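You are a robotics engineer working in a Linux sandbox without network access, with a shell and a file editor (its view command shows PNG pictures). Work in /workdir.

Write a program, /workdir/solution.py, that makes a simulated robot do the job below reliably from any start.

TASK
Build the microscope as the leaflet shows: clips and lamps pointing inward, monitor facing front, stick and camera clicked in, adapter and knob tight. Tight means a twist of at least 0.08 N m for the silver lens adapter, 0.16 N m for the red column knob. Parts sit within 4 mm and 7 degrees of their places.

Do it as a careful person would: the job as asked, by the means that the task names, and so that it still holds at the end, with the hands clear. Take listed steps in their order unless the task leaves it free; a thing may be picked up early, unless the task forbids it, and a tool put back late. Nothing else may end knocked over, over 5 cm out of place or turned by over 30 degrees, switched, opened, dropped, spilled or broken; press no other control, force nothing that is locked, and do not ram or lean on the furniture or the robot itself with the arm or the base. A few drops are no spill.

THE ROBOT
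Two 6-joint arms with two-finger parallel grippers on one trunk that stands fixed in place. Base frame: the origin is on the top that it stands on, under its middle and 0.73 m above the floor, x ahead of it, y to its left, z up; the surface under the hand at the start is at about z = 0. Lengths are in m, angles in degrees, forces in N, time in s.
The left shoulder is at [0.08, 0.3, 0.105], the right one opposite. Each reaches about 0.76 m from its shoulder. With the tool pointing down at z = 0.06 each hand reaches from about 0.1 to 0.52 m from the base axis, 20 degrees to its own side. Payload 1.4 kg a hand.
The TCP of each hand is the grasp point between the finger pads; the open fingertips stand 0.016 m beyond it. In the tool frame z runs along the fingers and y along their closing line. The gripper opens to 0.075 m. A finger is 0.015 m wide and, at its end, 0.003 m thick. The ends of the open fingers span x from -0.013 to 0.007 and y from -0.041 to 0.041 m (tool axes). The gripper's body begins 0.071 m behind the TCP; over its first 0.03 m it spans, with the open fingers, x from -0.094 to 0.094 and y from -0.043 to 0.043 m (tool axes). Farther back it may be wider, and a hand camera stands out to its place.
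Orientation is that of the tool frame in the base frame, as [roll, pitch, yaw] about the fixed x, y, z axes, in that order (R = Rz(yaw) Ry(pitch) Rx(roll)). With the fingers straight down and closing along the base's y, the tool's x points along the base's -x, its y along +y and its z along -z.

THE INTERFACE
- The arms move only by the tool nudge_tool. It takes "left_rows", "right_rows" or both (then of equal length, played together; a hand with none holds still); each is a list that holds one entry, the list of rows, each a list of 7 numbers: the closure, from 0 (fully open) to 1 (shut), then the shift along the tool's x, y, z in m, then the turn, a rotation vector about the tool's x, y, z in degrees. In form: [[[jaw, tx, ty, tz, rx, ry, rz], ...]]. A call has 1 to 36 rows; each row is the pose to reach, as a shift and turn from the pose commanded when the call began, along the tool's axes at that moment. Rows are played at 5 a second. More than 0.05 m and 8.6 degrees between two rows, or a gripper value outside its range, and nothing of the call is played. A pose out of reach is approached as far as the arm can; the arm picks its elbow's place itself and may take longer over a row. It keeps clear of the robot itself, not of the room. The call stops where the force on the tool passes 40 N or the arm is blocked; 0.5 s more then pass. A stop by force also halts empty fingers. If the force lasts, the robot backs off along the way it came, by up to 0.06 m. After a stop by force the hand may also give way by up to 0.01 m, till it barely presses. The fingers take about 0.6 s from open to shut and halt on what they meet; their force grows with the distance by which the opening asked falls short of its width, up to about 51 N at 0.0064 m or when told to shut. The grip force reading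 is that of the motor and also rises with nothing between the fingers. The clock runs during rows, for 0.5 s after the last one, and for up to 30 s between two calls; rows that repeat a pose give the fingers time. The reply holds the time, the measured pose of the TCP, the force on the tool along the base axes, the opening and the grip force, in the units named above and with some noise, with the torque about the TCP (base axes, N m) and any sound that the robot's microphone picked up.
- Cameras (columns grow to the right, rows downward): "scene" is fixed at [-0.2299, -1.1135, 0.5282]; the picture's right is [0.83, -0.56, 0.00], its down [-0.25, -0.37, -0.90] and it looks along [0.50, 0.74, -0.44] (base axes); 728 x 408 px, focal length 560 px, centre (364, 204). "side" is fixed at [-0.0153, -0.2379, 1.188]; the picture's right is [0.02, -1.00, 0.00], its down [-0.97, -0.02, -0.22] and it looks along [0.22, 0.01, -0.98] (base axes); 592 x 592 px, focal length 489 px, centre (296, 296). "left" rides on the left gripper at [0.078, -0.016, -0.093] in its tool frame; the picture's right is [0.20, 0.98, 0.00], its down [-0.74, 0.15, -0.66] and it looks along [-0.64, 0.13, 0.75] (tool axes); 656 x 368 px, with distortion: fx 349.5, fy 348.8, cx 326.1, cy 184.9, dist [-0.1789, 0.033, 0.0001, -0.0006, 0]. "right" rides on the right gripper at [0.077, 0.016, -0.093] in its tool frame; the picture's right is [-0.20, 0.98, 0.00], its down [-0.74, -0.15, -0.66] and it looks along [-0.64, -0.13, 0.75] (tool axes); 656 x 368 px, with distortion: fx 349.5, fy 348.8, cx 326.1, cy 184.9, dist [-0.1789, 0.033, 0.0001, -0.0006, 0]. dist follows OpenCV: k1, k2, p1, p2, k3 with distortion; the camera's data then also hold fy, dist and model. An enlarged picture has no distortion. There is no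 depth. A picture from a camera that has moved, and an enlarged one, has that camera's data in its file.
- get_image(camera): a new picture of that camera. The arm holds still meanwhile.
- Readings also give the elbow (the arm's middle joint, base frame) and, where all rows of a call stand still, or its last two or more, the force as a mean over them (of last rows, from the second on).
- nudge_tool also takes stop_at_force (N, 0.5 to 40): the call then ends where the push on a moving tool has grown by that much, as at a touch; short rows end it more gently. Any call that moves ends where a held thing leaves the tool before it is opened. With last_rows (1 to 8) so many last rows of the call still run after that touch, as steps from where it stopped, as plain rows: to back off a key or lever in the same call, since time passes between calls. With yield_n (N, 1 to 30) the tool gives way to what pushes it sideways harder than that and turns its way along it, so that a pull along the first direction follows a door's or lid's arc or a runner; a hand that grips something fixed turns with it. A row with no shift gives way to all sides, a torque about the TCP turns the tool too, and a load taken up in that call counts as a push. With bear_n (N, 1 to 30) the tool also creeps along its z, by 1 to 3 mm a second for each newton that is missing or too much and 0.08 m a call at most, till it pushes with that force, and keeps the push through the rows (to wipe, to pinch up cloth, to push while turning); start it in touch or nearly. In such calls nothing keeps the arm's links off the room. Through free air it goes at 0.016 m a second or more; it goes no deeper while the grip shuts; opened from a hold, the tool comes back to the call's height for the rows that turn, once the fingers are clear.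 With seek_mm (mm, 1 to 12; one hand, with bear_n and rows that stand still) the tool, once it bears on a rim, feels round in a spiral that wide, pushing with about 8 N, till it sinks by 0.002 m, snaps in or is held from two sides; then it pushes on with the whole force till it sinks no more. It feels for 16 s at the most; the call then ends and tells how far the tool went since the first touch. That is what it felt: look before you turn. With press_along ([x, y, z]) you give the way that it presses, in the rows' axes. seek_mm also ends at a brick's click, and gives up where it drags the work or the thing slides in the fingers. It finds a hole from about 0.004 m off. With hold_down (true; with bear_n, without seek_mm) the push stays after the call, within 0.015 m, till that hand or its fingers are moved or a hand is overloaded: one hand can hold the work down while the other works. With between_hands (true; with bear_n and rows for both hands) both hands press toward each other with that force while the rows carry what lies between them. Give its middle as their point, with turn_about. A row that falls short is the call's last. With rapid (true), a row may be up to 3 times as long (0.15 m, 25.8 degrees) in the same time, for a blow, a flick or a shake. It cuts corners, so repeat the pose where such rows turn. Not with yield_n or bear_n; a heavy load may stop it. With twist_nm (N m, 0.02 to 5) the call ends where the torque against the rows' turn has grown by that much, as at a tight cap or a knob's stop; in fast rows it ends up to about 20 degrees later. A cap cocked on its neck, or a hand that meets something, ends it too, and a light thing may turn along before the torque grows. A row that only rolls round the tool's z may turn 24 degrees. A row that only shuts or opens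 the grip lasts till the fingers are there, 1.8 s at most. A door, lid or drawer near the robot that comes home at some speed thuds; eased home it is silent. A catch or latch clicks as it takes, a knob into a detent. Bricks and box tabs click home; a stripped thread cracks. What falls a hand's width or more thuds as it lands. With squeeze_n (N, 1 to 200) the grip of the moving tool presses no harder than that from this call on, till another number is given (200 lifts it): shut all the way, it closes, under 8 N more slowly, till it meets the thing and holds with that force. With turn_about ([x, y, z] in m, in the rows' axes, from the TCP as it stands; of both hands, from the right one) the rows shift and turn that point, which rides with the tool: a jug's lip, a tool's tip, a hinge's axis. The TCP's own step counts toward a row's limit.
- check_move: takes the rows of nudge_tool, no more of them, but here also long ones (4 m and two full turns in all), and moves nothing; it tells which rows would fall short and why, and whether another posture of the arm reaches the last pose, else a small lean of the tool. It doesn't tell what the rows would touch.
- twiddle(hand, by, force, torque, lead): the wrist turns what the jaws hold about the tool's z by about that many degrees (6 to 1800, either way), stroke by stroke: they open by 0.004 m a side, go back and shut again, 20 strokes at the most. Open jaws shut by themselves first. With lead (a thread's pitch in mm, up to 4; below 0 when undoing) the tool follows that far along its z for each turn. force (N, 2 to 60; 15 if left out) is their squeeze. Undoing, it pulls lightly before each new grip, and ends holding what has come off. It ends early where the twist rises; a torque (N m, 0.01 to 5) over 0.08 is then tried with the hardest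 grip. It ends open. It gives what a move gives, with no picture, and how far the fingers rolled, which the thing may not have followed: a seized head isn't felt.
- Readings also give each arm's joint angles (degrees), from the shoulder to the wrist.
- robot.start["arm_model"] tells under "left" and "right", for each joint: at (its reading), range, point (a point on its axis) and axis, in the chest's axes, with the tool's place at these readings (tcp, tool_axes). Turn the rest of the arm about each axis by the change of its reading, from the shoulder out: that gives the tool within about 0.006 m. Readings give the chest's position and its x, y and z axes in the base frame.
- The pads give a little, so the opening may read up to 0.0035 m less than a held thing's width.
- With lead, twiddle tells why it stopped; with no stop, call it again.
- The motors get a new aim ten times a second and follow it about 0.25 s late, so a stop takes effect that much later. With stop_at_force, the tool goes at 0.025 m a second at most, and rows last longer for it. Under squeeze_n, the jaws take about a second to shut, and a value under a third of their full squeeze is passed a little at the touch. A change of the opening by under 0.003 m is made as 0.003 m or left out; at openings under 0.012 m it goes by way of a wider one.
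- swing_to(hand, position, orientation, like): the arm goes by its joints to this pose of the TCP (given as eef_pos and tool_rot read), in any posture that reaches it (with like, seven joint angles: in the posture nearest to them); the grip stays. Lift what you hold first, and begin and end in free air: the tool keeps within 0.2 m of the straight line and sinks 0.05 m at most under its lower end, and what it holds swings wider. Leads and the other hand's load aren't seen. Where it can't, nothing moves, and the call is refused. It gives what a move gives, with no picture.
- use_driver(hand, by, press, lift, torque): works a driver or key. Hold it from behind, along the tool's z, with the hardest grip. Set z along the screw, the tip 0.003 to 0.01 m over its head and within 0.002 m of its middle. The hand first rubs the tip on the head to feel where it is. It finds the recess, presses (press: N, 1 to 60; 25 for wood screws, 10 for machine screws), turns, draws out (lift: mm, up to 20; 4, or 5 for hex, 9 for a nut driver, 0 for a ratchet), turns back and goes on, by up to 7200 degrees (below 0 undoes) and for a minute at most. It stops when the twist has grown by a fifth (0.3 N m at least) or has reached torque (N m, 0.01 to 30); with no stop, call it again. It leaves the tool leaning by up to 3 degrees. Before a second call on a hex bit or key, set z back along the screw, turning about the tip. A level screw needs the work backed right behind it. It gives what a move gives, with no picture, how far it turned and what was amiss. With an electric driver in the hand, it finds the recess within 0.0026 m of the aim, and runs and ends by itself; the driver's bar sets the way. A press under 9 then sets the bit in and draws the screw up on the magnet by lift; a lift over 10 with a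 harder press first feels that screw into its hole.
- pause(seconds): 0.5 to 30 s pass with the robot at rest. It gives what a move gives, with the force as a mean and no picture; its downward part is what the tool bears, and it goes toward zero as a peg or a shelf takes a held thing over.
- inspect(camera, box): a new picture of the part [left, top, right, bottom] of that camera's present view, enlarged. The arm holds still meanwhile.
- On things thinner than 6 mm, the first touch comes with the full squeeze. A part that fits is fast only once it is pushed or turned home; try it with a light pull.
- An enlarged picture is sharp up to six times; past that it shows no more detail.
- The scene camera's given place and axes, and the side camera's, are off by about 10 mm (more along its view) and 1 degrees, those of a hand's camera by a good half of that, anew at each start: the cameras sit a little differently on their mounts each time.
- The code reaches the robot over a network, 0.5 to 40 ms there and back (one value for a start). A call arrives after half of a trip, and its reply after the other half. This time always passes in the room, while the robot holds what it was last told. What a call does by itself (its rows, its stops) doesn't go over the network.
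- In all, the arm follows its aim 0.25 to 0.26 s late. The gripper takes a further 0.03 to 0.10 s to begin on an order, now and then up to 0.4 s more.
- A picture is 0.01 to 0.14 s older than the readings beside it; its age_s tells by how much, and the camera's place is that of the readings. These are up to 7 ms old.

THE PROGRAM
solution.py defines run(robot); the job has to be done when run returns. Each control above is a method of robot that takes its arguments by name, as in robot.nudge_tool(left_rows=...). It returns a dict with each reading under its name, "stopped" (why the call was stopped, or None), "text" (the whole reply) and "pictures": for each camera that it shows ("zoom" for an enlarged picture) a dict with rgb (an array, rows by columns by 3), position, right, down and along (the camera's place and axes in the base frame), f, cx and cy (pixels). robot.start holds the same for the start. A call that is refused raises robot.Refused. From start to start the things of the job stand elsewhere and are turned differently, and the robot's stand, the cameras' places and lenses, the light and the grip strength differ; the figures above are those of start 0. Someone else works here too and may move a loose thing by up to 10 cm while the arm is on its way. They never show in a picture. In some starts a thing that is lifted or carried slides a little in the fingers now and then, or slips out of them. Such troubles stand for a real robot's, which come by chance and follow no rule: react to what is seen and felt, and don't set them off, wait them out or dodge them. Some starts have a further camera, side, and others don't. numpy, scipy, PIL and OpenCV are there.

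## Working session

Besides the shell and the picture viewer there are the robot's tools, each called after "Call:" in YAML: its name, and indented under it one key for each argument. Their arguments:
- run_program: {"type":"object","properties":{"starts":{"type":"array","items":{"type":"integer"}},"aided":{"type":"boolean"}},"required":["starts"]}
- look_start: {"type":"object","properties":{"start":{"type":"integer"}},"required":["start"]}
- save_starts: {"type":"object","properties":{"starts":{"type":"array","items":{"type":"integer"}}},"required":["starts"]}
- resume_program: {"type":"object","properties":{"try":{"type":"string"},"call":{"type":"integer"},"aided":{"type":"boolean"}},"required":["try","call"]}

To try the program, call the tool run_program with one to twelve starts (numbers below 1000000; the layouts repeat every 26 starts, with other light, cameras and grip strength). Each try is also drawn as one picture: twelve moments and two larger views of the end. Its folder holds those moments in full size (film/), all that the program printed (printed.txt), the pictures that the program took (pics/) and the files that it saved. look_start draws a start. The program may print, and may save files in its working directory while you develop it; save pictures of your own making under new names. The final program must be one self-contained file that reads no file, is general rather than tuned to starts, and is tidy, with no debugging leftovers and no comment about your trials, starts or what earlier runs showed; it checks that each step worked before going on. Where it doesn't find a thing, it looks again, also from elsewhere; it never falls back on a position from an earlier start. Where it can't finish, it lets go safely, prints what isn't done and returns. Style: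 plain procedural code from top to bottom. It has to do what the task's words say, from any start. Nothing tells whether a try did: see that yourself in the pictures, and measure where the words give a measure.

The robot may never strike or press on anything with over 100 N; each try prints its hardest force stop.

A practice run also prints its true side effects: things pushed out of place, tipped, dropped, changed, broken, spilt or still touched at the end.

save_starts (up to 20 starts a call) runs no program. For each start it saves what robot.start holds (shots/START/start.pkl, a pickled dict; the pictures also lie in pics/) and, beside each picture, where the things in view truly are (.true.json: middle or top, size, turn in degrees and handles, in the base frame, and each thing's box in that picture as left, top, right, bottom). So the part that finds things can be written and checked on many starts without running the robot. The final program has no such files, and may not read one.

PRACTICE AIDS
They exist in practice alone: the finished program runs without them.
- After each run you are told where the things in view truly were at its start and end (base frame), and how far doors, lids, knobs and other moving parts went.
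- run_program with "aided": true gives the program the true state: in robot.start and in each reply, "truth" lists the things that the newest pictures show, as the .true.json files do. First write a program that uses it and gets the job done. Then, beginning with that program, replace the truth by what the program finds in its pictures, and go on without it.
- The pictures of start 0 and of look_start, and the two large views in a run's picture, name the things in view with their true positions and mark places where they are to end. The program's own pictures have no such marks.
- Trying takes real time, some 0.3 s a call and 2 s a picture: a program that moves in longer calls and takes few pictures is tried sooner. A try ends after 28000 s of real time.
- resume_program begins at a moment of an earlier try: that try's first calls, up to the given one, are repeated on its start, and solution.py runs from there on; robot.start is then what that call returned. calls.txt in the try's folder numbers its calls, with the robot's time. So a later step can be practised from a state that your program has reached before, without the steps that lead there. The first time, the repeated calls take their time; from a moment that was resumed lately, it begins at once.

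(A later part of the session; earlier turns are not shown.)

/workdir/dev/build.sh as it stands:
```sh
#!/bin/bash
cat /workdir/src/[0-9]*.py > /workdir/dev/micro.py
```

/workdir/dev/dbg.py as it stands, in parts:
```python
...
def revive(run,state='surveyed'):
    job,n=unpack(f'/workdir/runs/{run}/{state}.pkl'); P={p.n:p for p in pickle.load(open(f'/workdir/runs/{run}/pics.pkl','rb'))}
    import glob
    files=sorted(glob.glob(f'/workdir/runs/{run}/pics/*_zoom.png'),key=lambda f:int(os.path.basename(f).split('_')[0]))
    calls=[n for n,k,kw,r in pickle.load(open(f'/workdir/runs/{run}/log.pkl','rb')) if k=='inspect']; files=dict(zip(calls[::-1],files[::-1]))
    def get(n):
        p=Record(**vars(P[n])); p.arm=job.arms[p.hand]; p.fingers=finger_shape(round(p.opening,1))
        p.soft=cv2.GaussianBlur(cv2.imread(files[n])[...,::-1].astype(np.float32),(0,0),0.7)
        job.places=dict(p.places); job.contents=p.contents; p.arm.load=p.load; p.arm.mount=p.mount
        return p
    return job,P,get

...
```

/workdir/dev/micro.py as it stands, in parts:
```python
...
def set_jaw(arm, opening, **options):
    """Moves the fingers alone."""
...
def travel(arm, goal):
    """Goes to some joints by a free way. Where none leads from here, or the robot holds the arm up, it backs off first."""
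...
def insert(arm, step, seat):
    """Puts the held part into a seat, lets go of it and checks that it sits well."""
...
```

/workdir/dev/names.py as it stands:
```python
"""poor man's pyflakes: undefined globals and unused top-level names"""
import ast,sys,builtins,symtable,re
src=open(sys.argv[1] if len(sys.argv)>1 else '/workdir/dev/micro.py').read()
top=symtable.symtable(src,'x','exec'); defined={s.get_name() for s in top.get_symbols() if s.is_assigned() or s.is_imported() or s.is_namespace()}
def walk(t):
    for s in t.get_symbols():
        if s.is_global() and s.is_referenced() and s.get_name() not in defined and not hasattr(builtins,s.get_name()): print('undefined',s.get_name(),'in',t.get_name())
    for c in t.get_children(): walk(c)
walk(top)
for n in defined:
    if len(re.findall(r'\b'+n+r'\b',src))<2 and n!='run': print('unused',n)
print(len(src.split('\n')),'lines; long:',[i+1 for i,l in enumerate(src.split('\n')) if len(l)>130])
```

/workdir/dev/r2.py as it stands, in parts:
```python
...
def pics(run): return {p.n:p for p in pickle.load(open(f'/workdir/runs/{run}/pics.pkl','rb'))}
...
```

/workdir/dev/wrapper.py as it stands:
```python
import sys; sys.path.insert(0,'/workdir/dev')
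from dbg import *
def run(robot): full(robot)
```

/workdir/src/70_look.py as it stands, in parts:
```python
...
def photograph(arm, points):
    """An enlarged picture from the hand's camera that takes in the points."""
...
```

```bash
cd /workdir; cat src/80_plan.py | cut -c1-140
```

```text
# ---------------------------------------------------------------------------------------------------
# Choosing grasps that lead from where a part lies to where it goes
# ---------------------------------------------------------------------------------------------------

PAD = MM * np.array([-2, 0, 7])                                   # the spot of the fingers that pinches
TIPS = MM * np.array([(5.7, 0, 15.7), (-7.5, 0, 15.7)])
BACK = pose(np.outer([0, -0.017, -0.035], UP))                    # the way in and out along the fingers
WIDER = 16                                                        # opening beyond a part's width, to come round it
LOOSER = 10                                                       # the same, to leave it
OPENINGS = (WIDER, LOOSER, 7)
EXTRA_MOVE = 0.45                                                 # cost of handing a part over or putting it down


def above_floor(T, floor=0, opening=0):
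    """Tool poses raised as far as the fingertips need."""
    lowest = apply(T, TIPS)[..., 2].min(-1) - np.abs(T[..., 2, 1]) * opening * MM / 2
    return raised(T, np.maximum(0, floor + 2 * MM - lowest))


def hand_balls(hand, width, grip):
    """Centres and radii of the balls round an open hand on its way in to a grip."""
    balls = arm_balls(hand, width + WIDER)
    balls = balls[balls[:, 0] == 6]
    return apply(grip @ BACK[::2], balls[:, 1:4]).reshape(-1, 3), np.tile(balls[:, 4], 2)


@lru_cache(None)
def grips_for(kind, hand, fallen=False):
    """The ways to hold a part: tool poses in its frame, the widths pinched and a cost for being second best."""
    found, tilts = [], range(-180, 180, 6) if fallen else range(-102, 103, 6)
    pinches = [(np.eye(4), *pinch) for pinch in PARTS[kind].pinches]
    pinches += [(ACROSS, *pinch) for pinch in PARTS[kind].edgewise if fallen]
    for side, cost, width, points, azimuths in pinches:
        for point, azimuth, tilt in product(points, azimuths, tilts):
            grip = at(*point) @ side @ at(yaw=azimuth - 90) @ pose(turn=(0, tilt * DEG, 0)) @ FINGERS_DOWN @ pose(-PAD)
            grip = above_floor(grip)
            centres, radii = hand_balls(hand, width, grip)
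            gap = (distances(centres, SHAPES[kind].solids) - radii).min()
            if gap > 2.5 * MM:
                found.append((grip, width, cost + 0.001 * abs(tilt) + 0.05 * (tilt > 0) + 0.3 * (gap < 4 * MM)))
    poses, widths, costs = map(np.array, zip(*found))
    return Record(poses=poses, widths=widths, costs=costs)


def strain_of(ease, least=0.1):
    return np.where(ease > least, 1.5 * (1 - np.minimum(ease, 1)) ** 2, np.inf)


def strain(arm, tools, openings, places, lift, lean=0):
    """How hard it is to come in to tool poses and lift from them: 0 with room to spare, infinite if it cannot be done.

    On its way in the tool may lean a little to spare a joint, and on its way up by lean degrees.
    With each failed try at a step, less room will do."""
    shares, least = np.array([0.3, 0.6, 1]), 0.1 - 0.12 * arm.job.failures
    ease = np.where(joint_room(arm, joints_for(arm, tools)) > 0, 1.0, -1)
    tools, openings, near = tools[ease > 0, None], np.broadcast_to(openings, ease.shape)[ease > 0], ease > 0
    joints = joints_for(arm, np.concatenate([tools @ BACK, raised(tools, lift * shares)], 1))
    room = joint_room(arm, joints) / DEG + np.r_[0, 4, 9, lean * shares]
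    each = np.where(swing_is_safe(joints), room / 8, -1).min(1)
    for opening in np.unique(openings):
        some = (each > least) & (openings == opening)
        if some.any():
            each[some] = np.minimum(each[some], clearance(arm, joints[some], opening, places, enough=5 * MM).min(1) / (5 * MM))
    ease[near] = each
    return strain_of(ease, least)


def skewed(grips, twist, lean):
    """Grips that come in turned about the vertical and leaning sideways; a light part turns with the closing fingers."""
    pinch = apply(grips, [PAD])[..., 0, :]
    return pose(pinch) @ at(yaw=twist) @ pose(turn=lean * DEG * np.cross(grips[..., :3, 1], UP)) @ pose(-pinch) @ grips


def strain_on_table(arm, rests, grips, places, twist=0, lean=0, floor=0):
    plain, openings = rests[:, None] @ grips.poses, grips.widths + WIDER + abs(twist)
    slant, tools = np.abs(plain[..., 2, 1]), above_floor(skewed(plain, twist, lean), floor, openings)
    tools[(slant > 0.25) & (tools[..., 2, 3] > plain[..., 2, 3] + 2 * MM)] = np.nan
    return strain(arm, tools, openings, places, 0.03, 5) + abs(twist) / 20 + abs(lean) / 10 + slant / 2


def strain_at_goal(arm, goals, grips, widths, step, places):
    """The strain at each of a step's goals, with that of leaning, of reaching far and of a screwed part's stroke."""
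    tools = goals[:, None] @ grips
    each = strain(arm, tools, widths + LOOSER, places, step.depth + 4 * MM)
    joints = joints_for(arm, tools[np.isfinite(each)])
    pushing = own_clearance(arm, joints + lean_for(arm, joints, goals[0, :3, 3], -step.push * UP), 0)
    each[np.isfinite(each)] += np.clip(0.4 - pushing / 0.015, 0, 1) + 0.2 * np.maximum(0, gravity_torques(arm, joints)[:, 1] - 11)
    each += 2 * np.linalg.norm(step.seats[:, :2, 2], axis=1, keepdims=True)
    return np.max([np.roll(each, turn, 0) for turn in range(1 + step.stroke // 15)], 0)


def has_room(name, poses, places, margin):
    """At which poses a part keeps a margin to all else but the table."""
    S = shape_of(name)
    skin = apply(poses, np.vstack([S.corners[::2], S.inside[::2]])).reshape(-1, 3)
    gaps = [distances(apply(inv(T), skin), shape_of(other).solids) for other, T in places.items() if other != "table"]
    return np.min(gaps, 0).reshape(len(poses), -1).min(1) > margin


def by_passing(job, name, grips, costs, places):
    """For each hand and grip, the least cost of going on by handing the part over in the air, and how that is done."""
    spots = job.rng.uniform((0.26, -0.15, 0.12), (0.42, 0.15, 0.24), (600, 3))
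    leans = job.rng.normal(size=spots.shape) * job.rng.choice((0.25, 0.7, 1.3), (len(spots), 1), p=(0.4, 0.4, 0.2))
    meetings = pose(spots, leans) @ YAWS[job.rng.integers(len(YAWS), size=len(spots))]
    meetings, found = meetings[has_room(name, meetings, places, 0.03)][:320], {}
    for giver, taker in permutations(job.arms.values()):
        give, take, after = grips[giver.hand], grips[taker.hand], costs[taker.hand]
        best, moves = found[giver.hand] = np.full(len(give.poses), np.inf), np.full(len(give.poses), None)
        giving = np.full((len(meetings), len(best)), np.nan)
        hands = [hand_balls(giver.hand, width, grip) for width, grip in zip(give.widths, give.poses)]
        chosen = [j for j in np.argsort(after + job.rng.uniform(0, 0.1, len(after)))[:16] if np.isfinite(after[j])]
        for j, turn in product(chosen, symmetries(name)[::max(1, len(symmetries(name)) // 4)]):
            grip, width = turn @ take.poses[j], take.widths[j]
            receiving = strain(taker, meetings @ grip, width + WIDER, places, 0.02)
            new = (receiving < 0.3) & np.isnan(giving[:, 0])
            giving[new] = strain(giver, meetings[new, None] @ give.poses, give.widths + WIDER, places, 0.02)
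            both = np.nan_to_num(giving, nan=np.inf, posinf=np.inf) + receiving[:, None] + after[j] + EXTRA_MOVE
            centres, radii = hand_balls(taker.hand, width, grip)
            for i in np.flatnonzero(both.min(0) < np.minimum(best, costs[giver.hand])):
                gap = (cdist(hands[i][0], centres) - hands[i][1][:, None] - radii).min()
                cost = both[:, i].min() + strain_of(gap / (10 * MM))
                if cost < best[i]:
                    best[i] = cost
                    moves[i] = Record(taker=taker, grip=grip, width=width, place=meetings[both[:, i].argmin()])
    return found


def resting_places(job, name, places):
    """Up to ten spots where a part can stand, each as its poses at all yaws and which of them are free."""
    if kind_of(name) in PEGS:
        return [(places["holder"] @ CONTENTS["holder"][name] @ YAWS, np.arange(0, 360, 15) % PEGS[kind_of(name)] == 0)]
    spots = [job.places[name][:3, 3] * (1, 1, 0), *job.rng.uniform((0.18, -0.65, 0), (0.45, 0.6, 0), (150, 3))]
    options = ((pose(spot) @ YAWS, has_room(name, pose(spot) @ YAWS, places, 0.025)) for spot in spots)
    return list(islice((option for option in options if option[1].mean() > 0.25), 10))


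def by_resting(job, name, grips, costs, places, later):
    """The same for putting the part down, to be taken anew when things stand at their later places."""
    found = {hand: (np.full(len(g.poses), np.inf), np.full(len(g.poses), None)) for hand, g in grips.items()}
    alike = len(symmetries(name))
    for rests, free in resting_places(job, name, places):
        retaking = {hand: strain_on_table(job.arms[hand], rests, g, later) for hand, g in grips.items()}
        after = np.min([(retaking[hand] + costs[hand] + g.costs / 5).min(1) for hand, g in grips.items()], 0)
        after = np.where(free, np.tile(after.reshape(alike, -1).min(0), alike), np.inf)
        for hand, (best, moves) in found.items():
            putting = retaking[hand] if later is places else strain_on_table(job.arms[hand], rests, grips[hand], places)
            total = putting + after[:, None] + EXTRA_MOVE
            for i in np.flatnonzero(total.min(0) < best):
                best[i], moves[i] = total[:, i].min(), Record(taker=None, place=rests[total[:, i].argmin()])
    return found


def arm_holding(job, name):
    return next((arm for arm in job.arms.values() if arm.load and arm.load.name == name), None)


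def strain_to_take(job, name, grips, places, skews=((0, 0),)):
    """For each hand the cost of each grip on a lying part, by skew, by the part's turn and by grip."""
    rests, others = places[name] @ symmetries(name), {other: T for other, T in places.items() if other != name}
    floor = floor_under(name, places[name])
    return {hand: np.array([strain_on_table(job.arms[hand], rests, g, others, *skew, floor) for skew in skews]) + g.costs / 5
            for hand, g in grips.items()}


def skews_for(job, name, grips):
    """The twists and leans worth trying on a part: none while a plain grip does well, or where it stands on a peg."""
    if holder_round(job, name) and kind_of(name) in PEGS:
        return [(0, 0)]
    awkward = min(costs.min() for costs in strain_to_take(job, name, grips, job.places).values()) > 1
    twists = (0, 7, -7, 14, -14, 21, -21) if name == "monitor" or (awkward and PARTS[kind_of(name)].turn) else (0,)
    return list(product(twists, (0, 7, -7, 14, -14) if awkward else (0,)))


def plan_moves(job, name, step, later=None):
    """How to take a part so that it can go into its seat, and what to do with it first where no one grasp does well.

    Given the places that things will have later, the plan is to put the part down where it will be easy to take."""
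    places = {other: T for other, T in job.places.items() if other != name}
    then = {other: T for other, T in later.items() if other != name} if later else places
    arm, turns = arm_holding(job, name), symmetries(name)
    grips = {hand: grips_for(kind_of(name), hand, not arm and has_fallen(job, name)) for hand in job.arms}
    skews = [(0, 0)] if arm else skews_for(job, name, grips)
    if arm:
        g = grips[arm.hand]
        grips[arm.hand] = Record(poses=np.r_[[arm.load.grip], g.poses], widths=np.r_[arm.load.width, g.widths],
                                 costs=np.r_[0, g.costs])
        taking = {arm.hand: np.r_[0, g.costs + np.inf][None, None]}
    else:
        taking = {hand: each + job.rng.uniform(0, 0.1 * job.failures, each.shape)
                  for hand, each in strain_to_take(job, name, grips, job.places, skews).items()}
    goals = then[step.parent] @ step.seats
    costs = {hand: strain_at_goal(job.arms[hand], goals, g.poses, g.widths, step, then).min(0) + g.costs
             for hand, g in grips.items()}
    moves = {hand: np.full(len(g.poses), None) for hand, g in grips.items()}
    for count in range(1, 5):
        least = min((taking[hand] + costs[hand]).min() for hand in taking)
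        if not later and least < 0.2 + EXTRA_MOVE * (1 if count < 3 else 2.6):
            break
        found = by_passing(job, name, grips, costs, then) if count % 2 else by_resting(job, name, grips, costs, places, then)
        for hand, (new, how) in found.items():
            better = (new < costs[hand]) | bool(later and count == 2)
            costs[hand], moves[hand] = np.where(better, new, costs[hand]), np.where(better, how, moves[hand])
        if later and count == 2:
            break
    hand = min(taking, key=lambda hand: (taking[hand] + costs[hand]).min())
    total = taking[hand] + costs[hand]
    skew, turn, i = np.unravel_index(total.argmin(), total.shape)
    return Record(cost=total.min(), arm=job.arms[hand], name=name, place=job.places[name] @ turns[turn], move=moves[hand][i],
                  grip=grips[hand].poses[i], width=grips[hand].widths[i], skew=skews[skew])


def waiting(job, step, used=()):
    """The parts that could serve for a step."""
    return [name for name in job.places if kind_of(name) == step.kind and name not in (*job.done.values(), *used)]


def places_after(job, steps):
    """Where things will be once these steps are done."""
    places, used = dict(job.places), []
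    for step in steps:
        used.append(waiting(job, step, used)[0])
        places[used[-1]] = places[step.parent] @ step.seat
    return places


def shut_in(job):
    """The parts that the next step would make much harder to take, each with the steps up to its own."""
    steps = steps_left(job)
    for count, step in enumerate(steps):
        if step.kind != steps[0].kind and len(waiting(job, step)) == 1:
            name, = waiting(job, step)
            grips, then = {hand: grips_for(step.kind, hand) for hand in job.arms}, places_after(job, steps[:count])

            def least(places):
                return min(costs.min() for costs in strain_to_take(job, name, grips, places).values())

            if least(then) > 0.3 and min(least(then), least(places_after(job, steps[:1]))) > least(job.places) + 0.25:
                yield name, steps[:count + 1]
```

```bash
cd /workdir; cat src/70_look.py | cut -c1-140
```

```text
# ---------------------------------------------------------------------------------------------------
# Looking: pictures, calibration and the search for the parts
# ---------------------------------------------------------------------------------------------------

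def picture_pose(picture):
    axes = np.array([picture["right"], picture["down"], picture["along"]]).T
    return pose(picture["position"], Rotation.from_matrix(axes).as_rotvec())


def camera_pose(arm, joints):
    return tool_pose(arm, joints) @ arm.mount


def view_from(arm, joints):
    """What is known of a hand camera's picture before it is taken."""
    camera, lens = camera_pose(arm, joints), arm.lens
    balls = {either: placed_balls(either, joints if either is arm else either.joints, either.opening)
             for either in (arm, other_arm(arm))}
    own, theirs = (np.c_[apply(inv(camera), centres), radii] for centres, radii in balls.values())
    theirs = theirs[(np.abs(theirs[:, :2]) - theirs[:, 2:3] < 2 * theirs[:, 3:]).all(1)]
    return Record(arm=arm, pose=camera, f=lens["f"], centre=np.array([lens["cx"], lens["cy"]]), table=arm.table,
                  size=np.array(lens["rgb"].shape[1::-1]), fingers=finger_shape(round(arm.opening, 1)),
                  other_arm=theirs, robot=np.vstack([own, theirs]))


def photograph(arm, points):
    """An enlarged picture from the hand's camera that takes in the points."""
    pic, (k1, k2) = view_from(arm, arm.joints), arm.lens["dist"][:2]
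    C = apply(inv(pic.pose), points)
    xy = np.clip(C[:, :2] / np.maximum(C[:, 2:], 0.02), -1.2, 1.2)
    r2 = (xy ** 2).sum(1, keepdims=True)
    pixels = xy * (1 + k1 * r2 + k2 * r2 ** 2) * pic.f + pic.centre
    low, high = np.clip(pixels.min(0) - 10, 0, pic.size), np.clip(pixels.max(0) + 10, 0, pic.size)
    half = np.maximum((high - low) / 2, pic.size / 10)
    middle = np.clip((low + high) / 2, half, pic.size - half)
    box = np.r_[middle - half, middle + half].round().astype(int).tolist()
    zoom = arm.job.robot.inspect(camera=arm.hand, box=box)["pictures"]["zoom"]
    pic.soft = cv2.GaussianBlur(np.asarray(zoom["rgb"], np.float32), (0, 0), 0.7)
    pic.f, pic.centre, pic.size = zoom["f"], np.array([zoom["cx"], zoom["cy"]]) - 0.5, np.array(pic.soft.shape[1::-1])
    pic.read = joints_for(arm.stated, picture_pose(zoom) @ inv(arm.stated.mount))
    pic.pose = camera_pose(arm, true_joints(arm, pic.read))
    return pic


@lru_cache(32)
def open_view(pic):
    """Where the picture shows something other than the robot."""
    mask = np.ones(pic.size[::-1], np.uint8)
    for centre, radius in zip(pic.robot[:, :3], pic.robot[:, 3] + 2 * MM):
        if centre[2] > 2.5 * radius and np.abs(centre[:2]).max() < 1.5 * centre[2]:
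            cv2.circle(mask, project(pic, centre).astype(int).tolist(), int(radius * pic.f / centre[2]), 0, -1)
    return mask


def news_in(pic):
    """How far each pixel shows something other than the known things in their own colours."""
    solids = [(apply(inv(pic.pose) @ T, s.corners), s.colour)
              for name, T in pic.arm.job.places.items() for s in shape_of(name).solids if s.colour]
    known = np.zeros(pic.size[::-1], np.float32)
    for corners, colour in sorted(solids, key=lambda s: pic.pose[2, :3] @ s[0].mean(0)):
        if corners[:, 2].min() > 0.02:
            mask = cv2.fillConvexPoly(np.zeros(known.shape, np.uint8), cv2.convexHull(project(pic, corners).astype(np.int32)), 1)
            known = np.where(mask, colour_map(pic, colour), known) if mask.any() else known
    return np.clip(2 - 2 * known, 0, 1)


def occluders(pic, name, T):
    """The fingers and the known things that may hide a thing at T, the latter set low to spare edges that rest on them."""
    job = pic.arm.job
    places = job.places | {part: T @ place for part, place in job.contents.get(name, {}).items()}
    if pic.arm.load:
        places[pic.arm.load.name] = pic.pose @ inv(pic.arm.mount) @ pic.arm.load.pose
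    target = project(pic, apply(inv(pic.pose) @ T, shape_of(name).corners))
    things = [(pic.fingers, inv(pic.arm.mount), 0.7 * MM)]
    for other, place in places.items():
        S, seen = shape_of(other), inv(pic.pose) @ place
        pixels = project(pic, apply(seen, S.corners))
        if other != name and S.visible and (pixels.min(0) < target.max(0)).all() and (pixels.max(0) > target.min(0)).all():
            things.append((S, inv(pic.pose) @ raised(place, -2 * MM), 0.5 * MM))
    return things


def measure(pic, name, guess, cover):
    """The pose of a thing near a guess, the share of its edges met, and the information gained."""
    T, score, info = fit(pic, shape_of(name), inv(pic.pose) @ guess, cover, occluders(pic, name, guess), pic.arm.job.rng)
    return pic.pose @ T, score, info


def shows_tongue(pic, name, T):
    points, _ = visible_edges(pic, shape_of(name), inv(pic.pose) @ T, occluders(pic, name, T))
    return (points[:, 0] > 8 * MM).sum() > 16


def find_tongue(pic, name, hub):
    """A clip's pose, turned about its hub to where the edges tell most about that turn; None if the picture does not tell."""
    poses, scores, infos = map(np.array, zip(*[measure(pic, name, T, spread(0.7, (0.3, 0.3, 6))) for T in hub @ YAWS]))
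    merit = scores * infos[:, 5, 5]
    best = poses[merit.argmax()]
    stands_out = merit.max() > 2.5 * merit[np.abs(yaw_of(inv(best) @ poses)) > 20].max()
    return best if stands_out and shows_tongue(pic, name, hub) and shows_tongue(pic, name, best) else None


def viewpoints(arm, target, near, far):
    """Safe joints from which the camera sees a point from above, clear of the fingers and of the arm."""
    low, high = (0, 0.1, 0, near, 10 * DEG, -0.3), (2 * np.pi, 58 * DEG, 2 * np.pi, far, 16 * DEG, 0.3)
    around, slant, roll, distance, up, aside = arm.job.rng.uniform(low, high, (12000, 6)).T
    camera = (pose(target, np.outer(around, UP)) @ pose(turn=np.outer(slant, (0, 1, 0)))
              @ pose(np.outer(distance, UP), np.outer(roll, UP)) @ FINGERS_DOWN @ pose(turn=np.c_[-up, aside, 0 * up]))
    joints = joints_for(arm, camera @ inv(arm.mount))
    joints = joints[joint_room(arm, joints) > 5 * DEG]
    joints = joints[swing_is_safe(joints)][:700]
    if len(joints):
        joints = joints[room_at(arm, joints) > 0.019]
        centres, radii = placed_balls(arm, joints, arm.opening)
        sight = np.linspace(camera_pose(arm, joints)[:, :3, 3], target, 12, axis=1)[:, 2:]
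        gaps = np.linalg.norm(centres[:, None, :15] - sight[:, :, None], axis=-1) - radii[:15]
        joints = joints[gaps.min((1, 2)) > 0.03]
    return joints


def share_seen(arm, joints, name, place):
    """The share of a thing's edges that the camera would see from these joints."""
    view, S = view_from(arm, joints), shape_of(name)
    points, _ = visible_edges(view, S, inv(view.pose) @ place, occluders(view, name, place))
    return len(points) / len(outline(S, (inv(place) @ view.pose)[:3, 3])[0])


def clear_view(arm, names):
    """Joints from which the camera sees much of all these things, and the share of the worst seen one's edges."""
    places = arm.job.places
    options = viewpoints(arm, apply(places[names[0]], shape_of(names[0]).corners).mean(0), 0.15, 0.32)[:30]
    return max(((joints, min(share_seen(arm, joints, name, places[name]) for name in names)) for joints in options),
               key=lambda option: option[1], default=(None, 0))


def park(arm):
    if np.abs(arm.joints - PARKED[arm.hand]).max() > 5 * DEG:
        travel(arm, PARKED[arm.hand])


def make_room(arm):
    park(other_arm(arm))


def views_of(job, target, half, count):
    """Wide pictures of a square of the table, from different sides."""
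    by_reach = sorted(job.arms.values(), key=lambda a: abs(np.linalg.norm(target - SHOULDERS[a.hand]) - 0.33))
    for arm, far in zip(by_reach * 2, (0.48, 0.48, 0.7, 0.7)):
        make_room(arm)
        options = viewpoints(arm, target, 0.3, far)
        if len(options) > 5:
            break
    else:
        return []
    set_jaw(arm, 0)
    ways = camera_pose(arm, options)[:, :3, 3] - target
    ways /= np.linalg.norm(ways, axis=1, keepdims=True)
    merit, pics = ways[:, 2].copy(), []
    for _ in range(count):
        best = np.argmax(merit - 0.05 * np.abs(options - arm.joints).max(1))
        travel(arm, options[best])
        pics.append(photograph(arm, target + half * np.array([(1, 1, 0), (1, -1, 0), (-1, 1, 0), (-1, -1, 0)])))
        pics[-1].news = news_in(pics[-1])
        merit -= np.maximum(0, 0.6 - np.linalg.norm(ways - ways[best], axis=1))
    return pics


def find_mount(arm):
    """Finds how the camera really sits, from its own view of the fingers, and the table's colour in it."""
    for target in ((0.35, 0.1, 0), (0.3, 0.0, 0), (0.4, 0.2, 0)):
        target = np.array(target) * (1, np.sign(SHOULDERS[arm.hand][1]), 1)
        options = viewpoints(arm, target, 0.35, 0.55)
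        travel(arm, options[np.abs(options - arm.joints).max(1).argmin()])
        set_jaw(arm, 60)
        pic = photograph(arm, apply(camera_pose(arm, arm.joints), [(-0.8, -0.55, 1), (0.8, 0.5, 1)]))
        T, score, _ = fit(pic, pic.fingers, inv(arm.stated.mount), spread(6, 0.4), [], arm.job.rng)
        colours = np.log(pic.soft[::4, ::4].reshape(-1, 3) + 4)
        colours = colours[colours.mean(1) > np.percentile(colours.mean(1), 35)]
        green = colours @ (-0.5, 1, -0.5)
        arm.table = np.exp(np.median(colours[green > np.percentile(green, 60)], 0)) - 4
        if score > 0.55:
            arm.mount = arm.seen_mount = inv(T)
            return
    raise Trouble(f"the {arm.hand} camera does not see its fingers")


def calibrate(job):
    """Fits the joints' offsets and give, the cameras' mounts, the arms' feet and the base's place to all views of it."""
    sizes = np.r_[DEG * np.array([0.6, 0.9, 0.9, 3, 3, 3, 0, 0.06, 0.07, 0.2, 0.3, 0.2]), [0.7 * MM] * 3, [0.25 * DEG] * 3,
                  [10 * MM] * 3, 0.3 * DEG, 0.6 * DEG, 0]
    start = job.places["base"]

    def misfit(x):
        job.places["base"], out = start @ at(20 * x[0], 20 * x[1], 0, 2 * x[2]), [0.01 * x[:3], x[3:]]
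        for arm, v in zip(job.arms.values(), x[3:].reshape(2, -1) * sizes):
            arm.offsets, arm.give, arm.mount = v[:6], GIVE + v[6:12], from_vector(v[12:18]) @ arm.seen_mount
            arm.foot = arm.stated.foot @ from_vector(v[18:])
            gap = tool_pose(arm, true_joints(arm, HOME)) - tool_pose(arm.stated, HOME)
            out.append(gap[:3, 3] / (2 * MM, 2 * MM, 4 * MM))
            if arm.sightings:
                read, seen, weight = map(np.array, zip(*arm.sightings))
                error = to_vector(inv(camera_pose(arm, true_joints(arm, read)) @ seen) @ job.places["base"])
                out.append((weight @ error[..., None]).ravel())
        return np.concatenate(out)

    job.calibration = least_squares(misfit, np.r_[0, 0, 0, job.calibration[3:]], loss="soft_l1", f_scale=2, max_nfev=12).x
    misfit(job.calibration)
    for arm in job.arms.values():
        arm.joints, job.places[arm.hand + " foot"] = true_joints(arm, arm.read), arm.foot


def note_sighting(pic, T, info):
    seen = inv(pic.pose) @ T
    cover = 4 * inv(info + inv(spread(30, 10))) + spread(0.3, 0.12, inv(seen) @ inv(pic.arm.mount)) + spread(0.3, 0.05)
    pic.arm.sightings.append((pic.read, seen, np.linalg.cholesky(inv(cover)).T))
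    calibrate(pic.arm.job)


CELL, RIM = 3 * MM, 50                                            # a map's cell, and the cells of its border


def map_axes(middle, half):
    return [m + CELL * np.arange(-int(h / CELL) - RIM, int(h / CELL) + RIM) for m, h in zip(middle, half)]


@lru_cache(64)
def colour_layer(pics, middle, half, colour, level):
    """A map of how well a level plane over the table suits a colour in all pictures."""
    xs, ys = map_axes(middle, half)
    grid = np.stack(np.broadcast_arrays(xs[:, None], ys, 0.012 * level + 0.003), -1)
    total, weight = 0, np.float32(0.2)
    for pic in pics:
        pixels = project(pic, apply(inv(pic.pose), grid)).astype(np.float32)
        seen = cv2.remap(open_view(pic), pixels, None, cv2.INTER_NEAREST)
        total += seen * cv2.remap(colour_map(pic, colour) * pic.news, pixels, None, cv2.INTER_LINEAR)
        weight += seen
    return total / weight


def likely_poses(pics, name, middle, half, yaws, rest=np.eye(4)):
    """The best places on the table for a thing, by its colours in all pictures and by other colours around it."""
    xs, ys = map_axes(middle, half)
    S = shape_of(name)
    corners, inside = apply(rest, S.corners), apply(rest, S.inside)
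    angles = np.arange(24) * np.pi / 12
    ways = np.c_[np.cos(angles), np.sin(angles), 0 * angles]
    body = inside.mean(0) * (1, 1, 0)
    halo = body + ways * (((corners - body) @ ways.T).max(0) + 4 * MM)[:, None]
    probes = [(inside, S.colours, 1 / len(inside)), (halo, ["any"] * len(halo), -1 / len(halo))]
    for part, place in pics[0].arm.job.contents.get(name, {}).items():
        probes.append((apply(place, shape_of(part).inside), shape_of(part).colours, 0.15 / len(shape_of(part).inside)))
    merit = np.zeros((len(yaws), len(xs) - 2 * RIM, len(ys) - 2 * RIM), np.float32)
    for plane, yaw in zip(merit, yaws):
        for points, colours, weight in probes:
            for (x, y, z), colour in zip(apply(at(yaw=yaw), points), colours):
                i, j = np.clip([RIM + round(x / CELL), RIM + round(y / CELL)], 0, 2 * RIM)
                layer = colour_layer(tuple(pics), tuple(middle), half, colour, int(max(z, 0) / 0.012))
                plane += weight * layer[i:i + plane.shape[0], j:j + plane.shape[1]]
    found = []
    while len(found) < 40 and merit.max() > 0.15:
        k, i, j = np.unravel_index(merit.argmax(), merit.shape)
        found.append((pose((xs[i + RIM], ys[j + RIM], 0), yaws[k] * DEG * UP) @ rest, float(merit[k, i, j])))
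        alike = np.abs((np.array(yaws) - yaws[k] + 180) % 360 - 180) < 100
        merit[alike, max(0, i - 6):i + 7, max(0, j - 6):j + 7] = -1
    return found


def find_base(job):
    """Looks along the table until the base is seen, then calibrates each arm on it from many postures."""
    for x, y in ((0.3, -0.22), (0.3, 0.05), (0.3, 0.25), (0.3, -0.4), (0.3, -0.1)) * 2:
        for pic in views_of(job, np.array([x, y, 0]), 0.22, 1):
            guesses = likely_poses([pic], "base", (x, y), (0.12, 0.2), range(-20, 21, 5))[:2]
            fits = [measure(pic, "base", T, spread((8, 8, 12), (2.5, 2.5, 4))) for T, _ in guesses]
            T, score, info = max(fits, key=lambda f: f[1], default=(None, 0, None))
            if score > 0.45:
                job.places["base"] = upright(T)
                note_sighting(pic, T, info)
        if "base" in job.places:
            break
    else:
        raise Trouble("the base was not found")
    del job.places["anything"]
    for arm in (pic.arm, *[other for other in job.arms.values() if other is not pic.arm]):
        make_room(arm)
        set_jaw(arm, 0)
        base = job.places["surroundings"] = job.places["loose parts"] = job.places["base"]
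        options = viewpoints(arm, apply(base, [(0.01, 0, 0.04)])[0], 0.24, 0.44)
        apart = np.minimum(np.linalg.norm(options - arm.joints, axis=1), 1)
        for count in range(min(14, len(options))):
            best = np.argmax(apart - 0.25 * np.abs(options - arm.joints).max(1))
            distance = np.linalg.norm(options - options[best], axis=1)
            apart = distance if count == 0 else np.minimum(apart, distance)
            travel(arm, options[best])
            base, doubt = job.places["base"], max(0.25, 0.7 ** len(arm.sightings))
            pic = photograph(arm, apply(base, 1.1 * SHAPES["base"].corners))
            T, score, info = measure(pic, "base", base, spread(14 * doubt, 3 * doubt, inv(base) @ pic.pose))
            if score > 0.45:
                note_sighting(pic, T, info)
        if len(arm.sightings) < 6:
            raise Trouble(f"the {arm.hand} arm could not be calibrated")
    job.places["surroundings"] = job.places["loose parts"] = job.places["base"]


def centre_of(name, T):
    return apply(T, shape_of(name).inside).mean(0)


def floor_under(name, T):
    return apply(T, shape_of(name).corners)[:, 2].min()


def is_flat(name, T):
    """Whether a thing lies on the table with one of its axes upright."""
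    return np.abs(T[2, :3]).max() > 0.97 and floor_under(name, T) < 4 * MM


def has_fallen(job, name):
    T = job.places[name]
    return not (holder_round(job, name) or (T[2, 2] > 0.999 and is_flat(name, T)))


def can_rest(job, name, T):
    """Whether a thing at T keeps out of all that is known, and lies flat on the table or else touches something."""
    inside = apply(T, shape_of(name).inside)
    gap = min(distances(apply(inv(place), inside), shape_of(other).solids).min() for other, place in job.places.items()
              if other not in ("table", "loose parts", "surroundings"))
    return gap > -3 * MM and (is_flat(name, T) or gap < 12 * MM)


def tumbles(name):
    """The poses, apart from their yaw, in which a part may lie or lean on the table or on something low."""
    for axis, angle, floor in product(np.eye(3)[:2], range(0, 360, 30), (0, 0.02, 0.035)):
        turn = pose(turn=angle * DEG * axis)
        if (angle % 180 or axis[0]) and (turn[2, 2] > -0.1 or not PARTS[kind_of(name)].reversible):
            yield pose(np.r_[-centre_of(name, turn)[:2], floor - floor_under(name, turn)]) @ turn


def showing(pics, name, T):
    """The three pictures that show a thing best."""
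    shown = []
    for pic in pics:
        points = apply(inv(pic.pose) @ T, shape_of(name).corners)
        share = np.mean(in_frame(pic, points) * sample(pic, open_view(pic), points))
        shown.append(share ** 4 * pic.f / abs(points[:, 2].mean()) if share > 0.6 else 0)
    return [pics[i] for i in np.argsort(shown)[:-4:-1] if shown[i]]


def confirm(pics, name, guess, lean):
    """Fits a thing, which may lean by some degrees, in the pictures that show it best.

    Gives its mean pose and the mean share of edges met."""
    def fits_round(T, slack, turn):
        axes = inv(T) @ pose(centre_of(name, T))
        cover = spread(slack * np.array([6, 6, 1.5 + 0.5 * lean]), (0.5 + slack * lean, 0.5 + slack * lean, turn), axes)
        return [measure(pic, name, T, cover) for pic in showing(pics, name, guess)]

    T, score, _ = max(fits_round(guess, 1, 12), key=lambda f: f[1], default=(guess, 0, None))
    if score < 0.3:
        return T, score / 2
    for slack in (0.4, 0.2) if lean else (0.4,):
        fits = fits_round(T, slack, 2)
        scores = np.array([f[1] for f in fits]) + 1e-3
        T = T @ from_vector(np.average([to_vector(inv(T) @ f[0]) for f in fits], 0, scores ** 4))
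    return T, scores.mean()


def candidates(job, pics, name, middle, half, fallen):
    """Poses at which a loose thing may be, each with the share of its edges met and the merit of its colours."""
    turn = PARTS[kind_of(name)].turn
    yaws = yaw_of(YAWS) if fallen else yaw_of(job.places["base"]) + np.arange(-turn / 2, turn / 2 + (not turn), 7.5)
    guesses = [guess for rest in (tumbles(name) if fallen else [np.eye(4)])
               for guess in likely_poses(pics, name, middle, half, yaws, rest)]
    guesses = (guess for guess in sorted(guesses, key=lambda g: -g[1]) if can_rest(job, name, guess[0]))
    guesses = list(islice(guesses, 40 if fallen else 10))
    return [(*confirm(pics, name, T, 12 * fallen), merit) for T, merit in guesses if merit > guesses[0][1] - 0.25]


def spot(job, pics, name, middle, half, wanted, looks=0, fallen=False):
    """Looks for a loose thing in pictures of a part of the table, and notes its place. Tells whether it was found.

    Until a place has met the wanted share of edges in two pictures, it takes some closer looks at the likeliest ones."""
    looked = []
    while True:
        fits = candidates(job, pics, name, middle, half, fallen)
        T, score, _ = max(fits, key=lambda f: f[1] + 0.5 * f[2], default=(None, 0, 0))
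        if score > wanted and len(showing(pics, name, T)) > 1:
            break
        centres = [centre_of(name, T) for T, _, _ in sorted(fits, key=lambda f: -0.5 * f[1] - f[2])]
        centres = [centre for centre in centres if all(np.linalg.norm(centre - other) > 0.04 for other in looked)]
        if not centres or len(looked) == looks:
            return False
        looked.append(centres[0])
        pics += views_of(job, centres[0], 0.09, 2)
    if kind_of(name) == "clip":
        turned = (find_tongue(pic, name, T) for pic in showing(pics, name, T))
        T = next((place for place in turned if place is not None), T)
    job.places |= {name: T} | {part: T @ place for part, place in job.contents.get(name, {}).items()}
    return True


def survey(job):
    """Finds all loose things on the table round the base, the plain ones before the doubtful ones."""
    base, pics = job.places["base"], []
    for shift, wanted in ((0, 0.44), (0.04, 0.37), (-0.04, 0.3)):
        for y, x in ((0.34, -0.07), (0.34, 0.16), (0.15, 0.16), (0.15, -0.07), (-0.22, -0.07), (-0.22, 0.16),
                     (-0.44, 0.16), (-0.44, -0.07)):
            pics += views_of(job, apply(base, [(x + shift, y + shift, 0)])[0], 0.135, 2)
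        for looks, name in product((0, 3), LOOSE):
            if name not in job.places:
                spot(job, pics, name, base[:2, 3] + (0.04, -0.06), (0.28, 0.5), wanted + 0.04 * (not looks), looks)
        if all(name in job.places for name in LOOSE):
            del job.places["loose parts"]
            return
    raise Trouble("not found: " + ", ".join(name for name in LOOSE if name not in job.places))


def holder_round(job, name):
    """The wooden holder that a part stands in, if any."""
    return next((holder for holder, parts in job.contents.items() if name in parts), None)


def steps_left(job):
    return [step for step in LEAFLET if step not in job.done]


def spot_at_seat(job, name, last, wanted):
    """Looks whether a part that was last near its seat has dropped onto it, and notes its place if so."""
    step = steps_left(job)[0]
    seat = job.places[step.parent] @ step.seat
    if kind_of(name) != step.kind or np.linalg.norm((last - seat)[:2, 3]) > 0.09:
        return False
    seat = min(seat @ symmetries(name), key=lambda T: np.linalg.norm(T - last))
    pics = views_of(job, centre_of(name, raised(seat, step.depth / 2)), 0.12, 3)
    fits = [confirm(pics, name, raised(seat, height), 4) for height in np.linspace(0, step.depth, 2 + int(step.depth / 0.008))]
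    T, score = max(fits, key=lambda f: f[1])
    if score > wanted:
        job.places[name] = T
    return score > wanted


def find_again(job, name):
    """Looks for a thing round its last place, and then farther afield, standing or fallen over."""
    name = holder_round(job, name) or name
    lost = {thing: job.places.pop(thing) for thing in (name, *job.contents.get(name, ()))}
    last, pics, wanted = centre_of(name, lost[name]) * (1, 1, 0), [], 0.46 - 0.02 * job.failures
    job.places["loose parts"] = job.places["base"]
    try:
        if spot_at_seat(job, name, lost[name], wanted):
            return
        for half, shifts in ((0.13, [(0, 0)]), (0.25, product((-0.1, 0.1), repeat=2))):
            for shift in shifts:
                pics += views_of(job, last + (*shift, 0), 0.15, 3)
            for looks, fallen in ((1, False), (2, name not in job.contents)):
                if pics and spot(job, pics, name, last[:2], (half, half), wanted, looks, fallen):
                    return
        raise Trouble(f"the {name} was not found again")
    finally:
        job.places = lost | job.places
        del job.places["loose parts"]


def follow_base(job):
    """Looks whether the base has been pushed, and if so notes the new places of all that is built on it."""
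    last = job.places["base"]
    seen, score = confirm(views_of(job, last[:3, 3], 0.16, 3), "base", last, 0)
    seen = upright(seen)
    if score > 0.4 and np.linalg.norm(to_vector(inv(last) @ seen) * [1, 1, 1, 0.1, 0.1, 0.1]) > 3.5 * MM:
        job.places |= {name: seen @ inv(last) @ job.places[name] for name in ("base", *job.done.values())}


def begin(robot):
    job = Record(robot=robot, rng=np.random.default_rng(0), arms={}, calibration=np.zeros(51), done={}, missing=[],
                 contents={holder: dict(parts) for holder, parts in CONTENTS.items()}, snaps=0, failures=0,
                 places={name: np.eye(4) for name in ("table", "mast", "anything")})
    for hand in SHOULDERS:
        lens = robot.start["pictures"][hand]
        mount = inv(read_pose(robot.start, hand)) @ picture_pose(lens)
        stated = Record(foot=pose(SHOULDERS[hand]), mount=mount)
        job.arms[hand] = Record(job=job, hand=hand, lens=lens, stated=stated, foot=stated.foot, seen_mount=mount,
                                mount=mount, offsets=np.zeros(6), give=GIVE, sightings=[], table=np.full(3, 128.0),
                                jaw=FULL_OPENING, load=None)
    take_readings(job, robot.start)
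    for arm in job.arms.values():
        arm.aim, job.places[arm.hand + " foot"] = arm.read, arm.foot
    return job
```

```bash
cd /workdir; tail -32 runs/040_start122/calls.txt | awk '{printf "%s:%s:%s ",$1,$2,substr($4,1,3)}' | fold -w 200; echo; ls runs/040_start122/pics/*.png | wc -l;  ls runs/040_start122/pics/*.png | sed 's/.*pics\///' | sort -n | head -70 | tr '\n' ' ' | sed 's/_zoom.png//g' | fold -w 200
```

```text
243:507.6:ins 244:515.3:nud 245:515.3:ins 246:517.4:nud 247:517.5:ins 248:523.3:nud 249:523.3:ins 250:530.3:nud 251:530.4:ins 252:532.6:nud 253:532.6:ins 254:535.0:nud 255:535.0:ins 256:541.8:nud 257:
541.8:ins 258:544.0:nud 259:544.1:ins 260:548.5:nud 261:548.5:ins 262:556.0:nud 263:556.0:ins 264:558.7:nud 265:558.8:ins 266:561.0:nud 267:561.0:ins 268:567.8:nud 269:567.9:ins 270:571.9:nud 271:571.
9:ins 272:574.9:nud 273:575.0:ins 274:585.8:nud 
113
000_left.png 000_right.png 000_scene.png 000_side.png 010 016 022 024 029 032 034 037 039 042 044 047 049 052 055 057 060 067 071 074 076 079 081 083 086 088 090 093 095 098 100 104 106 108 110 112 11
5 117 119 123 125 127 129 131 134 136 138 141 143 146 149 155 157 159 160 162 163 173 174 179 181 189 190 193 195 196 
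```

```bash
cd /workdir; python3 - <<'E'
import sys; sys.path.insert(0,'dev'); from sub import *
sub('src/70_look.py',("""        return []
    set_jaw(arm, 0)
    ways =""","""        return []
    ways ="""),("""        travel(arm, options[best])
        pics.append(photograph(arm, target""","""        travel(arm, options[best])
        set_jaw(arm, 0)
        pics.append(photograph(arm, target"""))
E
cat src/40_arm.py | cut -c1-140 | sed -n 1,200p
```

```text
# ---------------------------------------------------------------------------------------------------
# The arms: kinematics, the gap between read and true joints, and the room that they take up
# ---------------------------------------------------------------------------------------------------

SHOULDERS = {"left": np.array([0.06, 0.3, 0.105]), "right": np.array([0.06, -0.3, 0.105])}
AXES = np.array([(0, 0, 1), (0, 1, 0), (0, 1, 0), (0, 1, 0), (-1, 0, 0), (0, 0, -1)], float)
LINKS = np.array([(0, 0, 0), (0.02, 0, 0), (0, 0, 0.264), (0.245, 0, 0.06), (0, 0, -0.074), (0, 0, 0)])
FINGERS_DOWN = pose(turn=(0, np.pi, 0))
FLANGE = pose((-0.044, 0, -0.1662)) @ FINGERS_DOWN
LOWEST = DEG * np.array([-146, -86, -63, -176, -87, -117])
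HIGHEST = DEG * np.array([146, 116, 83, -3, 87, 117])
MASSES = np.array([0, 1.4, 1.0, 0.45, 0.4, 0.75])
MASS_CENTRES = np.array([(0, 0, 0), (0, 0, 0.13), (0.12, 0, 0.05), (0, 0, -0.05), (0, 0, -0.01), (0, 0, -0.08)])
GIVE = DEG * np.array([0, 0.12, 0.05, 0.4, 0.5, 0.3])             # usual bend of each joint per N m
DEAD_BAND = DEG * np.array([0.17, 0.4, 0.38, 0.4, 0.3, 0.35])     # how far a lightly loaded joint trails its aim
STIFFNESS = np.array([80, 80, 80, 10, 10, 10.0])                   # N m per radian
HOME = DEG * np.array([0, 25, -15, -10, 0, 0])                    # where the readings of the TCP are best
PARKED = {"left": DEG * np.array([70, -22, 8, -48, 0, 0]), "right": DEG * np.array([-70, -22, 8, -48, 0, 0])}
FULL_OPENING = 75.0


def frames(arm, joints):
    """The frames of the six links and of the tool."""
    T, out = arm.foot, []
    for i in range(6):
        T = T @ pose(LINKS[i], np.multiply.outer(joints[..., i], AXES[i]))
        out.append(T)
    return np.stack(out + [T @ FLANGE], -3)


def tool_pose(arm, joints):
    return frames(arm, joints)[..., 6, :, :]


def joints_for(arm, T):
    """The joints that give tool pose(s) T; NaN where they are out of reach."""
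    x, y, z, tcp = np.moveaxis((inv(arm.foot) @ T)[..., :3, :], -1, 0)
    wrist = tcp - 0.1662 * z - 0.044 * x
    waist = np.arctan2(wrist[..., 1], wrist[..., 0])
    c, s = np.cos(waist), np.sin(waist)
    swing = -np.arcsin(np.clip(z[..., 1] * c - z[..., 0] * s, -1, 1))
    pitch = np.arctan2(-z[..., 0] * c - z[..., 1] * s, -z[..., 2])
    ahead = np.stack([np.cos(pitch) * c, np.cos(pitch) * s, -np.sin(pitch)], -1)
    roll = np.arctan2((y * ahead).sum(-1), -(x * ahead).sum(-1))
    out = np.hypot(wrist[..., 0], wrist[..., 1]) - 0.02 + 0.074 * np.sin(pitch)
    up = wrist[..., 2] + 0.074 * np.cos(pitch)
    upper, fore, span = 0.264, np.hypot(0.245, 0.06), np.hypot(out, up)
    with np.errstate(invalid="ignore"):
        shoulder = np.arctan2(out, up) - np.arccos((upper ** 2 + span ** 2 - fore ** 2) / (2 * upper * span))
        elbow = np.arccos((span ** 2 - upper ** 2 - fore ** 2) / (2 * upper * fore)) - np.arctan2(0.245, 0.06)
    return np.stack([waist, shoulder, elbow, pitch - shoulder - elbow, swing, roll], -1)


def gravity_torques(arm, joints):
    F = frames(arm, joints)[..., :6, :, :]
    centres = (F[..., :3, :3] @ MASS_CENTRES[..., None])[..., 0] + F[..., :3, 3]
    moments = np.flip(np.cumsum(np.flip(centres * MASSES[:, None], -2), -2), -2)
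    levers = moments - np.cumsum(MASSES[::-1])[::-1, None] * F[..., :3, 3]
    return (np.cross(levers, -9.81 * UP) * (F[..., :3, :3] @ AXES[..., None])[..., 0]).sum(-1)


def jacobian(arm, joints, point):
    """For each joint, how fast a point on the tool moves and turns with it."""
    F = frames(arm, joints)[..., :6, :, :]
    axes = (F[..., :3, :3] @ AXES[..., None])[..., 0]
    return np.concatenate([np.cross(axes, point - F[..., :3, 3]), axes], -1)


def lean_for(arm, joints, point, force):
    """How far the aim has to lie beyond the joints to push with a force at a point."""
    return (jacobian(arm, joints, point)[..., :3] @ np.asarray(force)[..., None])[..., 0] / STIFFNESS


def present_lean(arm, reply):
    """How far the aim lies beyond the joints, going by the force and torque that the motors tell."""
    wrench = np.r_[reply[arm.hand + "_contact_force"], reply[arm.hand + "_wrist_torque"]]
    return -jacobian(arm, arm.joints, tool_pose(arm, arm.joints)[:3, 3]) @ wrench / STIFFNESS


def true_joints(arm, read):
    return read + arm.offsets + arm.give * gravity_torques(arm, read)


def read_joints(arm, true):
    return true - arm.offsets - arm.give * gravity_torques(arm, true - arm.offsets)


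def joint_room(arm, joints):
    """Angle left to the nearest joint limit; negative out of reach."""
    read = joints - arm.offsets
    return np.nan_to_num(np.minimum(read - LOWEST, HIGHEST - read), nan=-1).min(-1)


def swing_is_safe(joints):
    """Whether the wrist is well ahead of the waist's axis, where a tool pose names one posture only."""
    upper, fore, hand = np.moveaxis(np.cumsum(joints[..., 1:4], -1), -1, 0)
    return 0.02 + 0.264 * np.sin(upper) + 0.245 * np.cos(fore) + 0.06 * np.sin(fore) - 0.074 * np.sin(hand) > 0.07


@lru_cache(8)
def finger_shape(opening):
    """Both fingers and the rail as the hand's camera sees them, in the tool frame."""
    sections = [(15.6, 5.65, -7.3, 0, 2.87), (-11.5, 5.9, -29.6, 0.77, 7.55), (-47.5, 6, -62.2, 3.05, 22.4),
                (-70, 6, -96, 3.05, 24)]
    solids = [block(-94, 7, -43, 43, -90, -68, edges="")]
    for side in (1, -1):
        rims = [MM * np.array([(x, side * (opening / 2 + y), z) for x, y in
                               ((front, inner), (front, outer), (back, outer), (back, inner))])
                for z, front, back, inner, outer in sections]
        for a, b, edges in zip(rims, rims[1:], ([(1, 5), (3, 7), (0, 1), (0, 3)], [(1, 5), (3, 7)], [])):
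            c = np.vstack([a, b])
            solids.append(solid(c, [(c[i], c[j]) for i, j in edges]))
    return shape(*solids, step=1 * MM)


@lru_cache(64)
def arm_balls(hand, opening):
    """Balls (link, x, y, z, radius) that wrap an arm, all but the last 5 mm of its fingers."""
    balls = [(1, 0, 0, z, 44) for z in (130, 175, 220, 264)] + [(2, x, 0, 60, 40) for x in range(35, 246, 35)]
    balls += [(3, 0, 0, 0, 46), (3, 62, 0, -20, 38), (3, 66, 0, -74, 50), (4, 0, 0, 8, 40)]
    balls += [(6, -44, 0, z, 36) for z in (-100, -120, -140, -160)] + [(6, -82, 0, -100, 24)]
    balls += [(6, x, y, -80, 16) for x in (-86, -65, -44, -23, -3) for y in (-32, -11, 11, 32)]
    side = 1 if hand == "right" else -1
    balls += [(6, -15 + 96 * t, side * 17 * t, -120 + 20 * t, 12) for t in np.linspace(0.15, 0.85, 6)]
    balls += [(6, 84, side * 18, -104, 20)]
    for z, back, inner, outer in ((9.5, -12, 0, 4), (2, -19, 0.3, 5.2), (-6, -25, 0.6, 6.6), (-15, -33, 1, 9),
                                  (-25, -42, 1.6, 13), (-36, -53, 2.3, 18), (-48, -72, 3, 22.5), (-61, -96, 3, 24)):
        r = (outer - inner) / 2
        for x in np.linspace(6 - r, back + r, 2 + int((6 - back) / (8 + r))):
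            balls += [(6, x, way * (opening / 2 + inner + r), z, r) for way in (1, -1)]
    return np.array(balls) * [1, MM, MM, MM, MM]


def placed_balls(arm, joints, opening, load=None):
    """Centres and radii of the balls round an arm, and round its load, at each row of joints."""
    balls = arm_balls(arm.hand, opening)
    if load:
        S = shape_of(load.name)
        skin = apply(load.pose, np.vstack([S.corners[::2], S.points[::8], S.inside[::3]]))
        balls = np.vstack([balls, np.c_[np.full(len(skin), 6), skin, np.zeros(len(skin))]])
    F = frames(arm, joints)
    centres = [apply(F[..., link, :, :], balls[balls[:, 0] == link, 1:4]) for link in range(7)]
    return np.concatenate(centres, -2), balls[:, 4]


def other_arm(arm):
    return arm.job.arms["left" if arm.hand == "right" else "right"]


def own_clearance(arm, joints, opening):
    """How far the hand is from the distance that the robot keeps to its feet and to its upper arm."""
    guards = MM * np.array([(86, 20 if arm.hand == "right" else -20, -105, 82), (-60, 30, -80, 89), (-60, -30, -80, 89)] + [
        (x, side * (opening / 2 + y), z, keep) for side in (1, -1)
        for x, y, z, keep in ((3, 2, 7, 71), (-29, 11, -23, 93), (-6, 27, -49, 90))])
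    F = frames(arm.stated, read_joints(arm, joints))
    centres, keep = apply(F[..., 6, :, :], guards[:, :3]), guards[:, 3]
    rods = [(apply(inv(F[..., 1, :, :]), centres), 0, (0, 0, 0.264), keep - 0.022)]
    for shoulder in SHOULDERS.values():
        rods += [(centres - shoulder, (0, 0, -0.085), 0, keep),
                 (centres[..., :1, :] - shoulder, (0, -0.064, -0.1), (0, 0.064, -0.1), 0.084)]
    return np.min([(np.linalg.norm(p - np.clip(p, low, high), axis=-1) - least).min(-1) for p, low, high, least in rods], 0)


def clearance(arm, joints, opening, places, load=None, enough=0.02, beside=None):
    """Free distance round the arm at each row of joints, up to enough. The other arm is at beside, or else parked."""
    if joints.size > 2400:
        return np.concatenate([clearance(arm, half, opening, places, load, enough, beside) for half in np.array_split(joints, 2)])
    centres, radii = placed_balls(arm, joints.reshape(-1, 6), opening, load)
    free = np.full(len(centres), enough)
    low, high = (centres - radii[:, None]).min(1) - enough, (centres + radii[:, None]).max(1) + enough

    def keep_off(box, distance):
        rows = np.flatnonzero(((high > box[0]) & (low < box[1])).all(1))
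        inside = (np.abs(centres[rows] - box.mean(0)) < np.ptp(box, axis=0) / 2 + radii[:, None] + enough).all(2)
        row, ball = np.nonzero(inside)
        if len(row):
            np.minimum.at(free, rows[row], distance(centres[rows[row], ball]) - radii[ball])

    for name, T in places.items():
        S = shape_of(name)
        for solids in [S.solids] if S.visible else [[s] for s in S.solids]:
            corners = apply(T, np.vstack([s.corners for s in solids]))
            keep_off(np.array([corners.min(0), corners.max(0)]), lambda p: distances(apply(inv(T), p), solids))
    other = other_arm(arm)
    theirs, sizes = placed_balls(other, PARKED[other.hand] if beside is None else beside, other.opening)
    sizes = sizes + 0.03 * (arm_balls(other.hand, other.opening)[:, 0] < 3)
    keep_off(np.array([theirs.min(0) - 0.08, theirs.max(0) + 0.08]), lambda p: (cdist(p, theirs) - sizes).min(1))
    return np.minimum(free.reshape(joints.shape[:-1]), own_clearance(arm, joints, opening))
```

```bash
cd /workdir; (cd dev; sh build.sh; python3 names.py); cp dev/wrapper.py solution.py
```

```text
2244 lines; long: []
```

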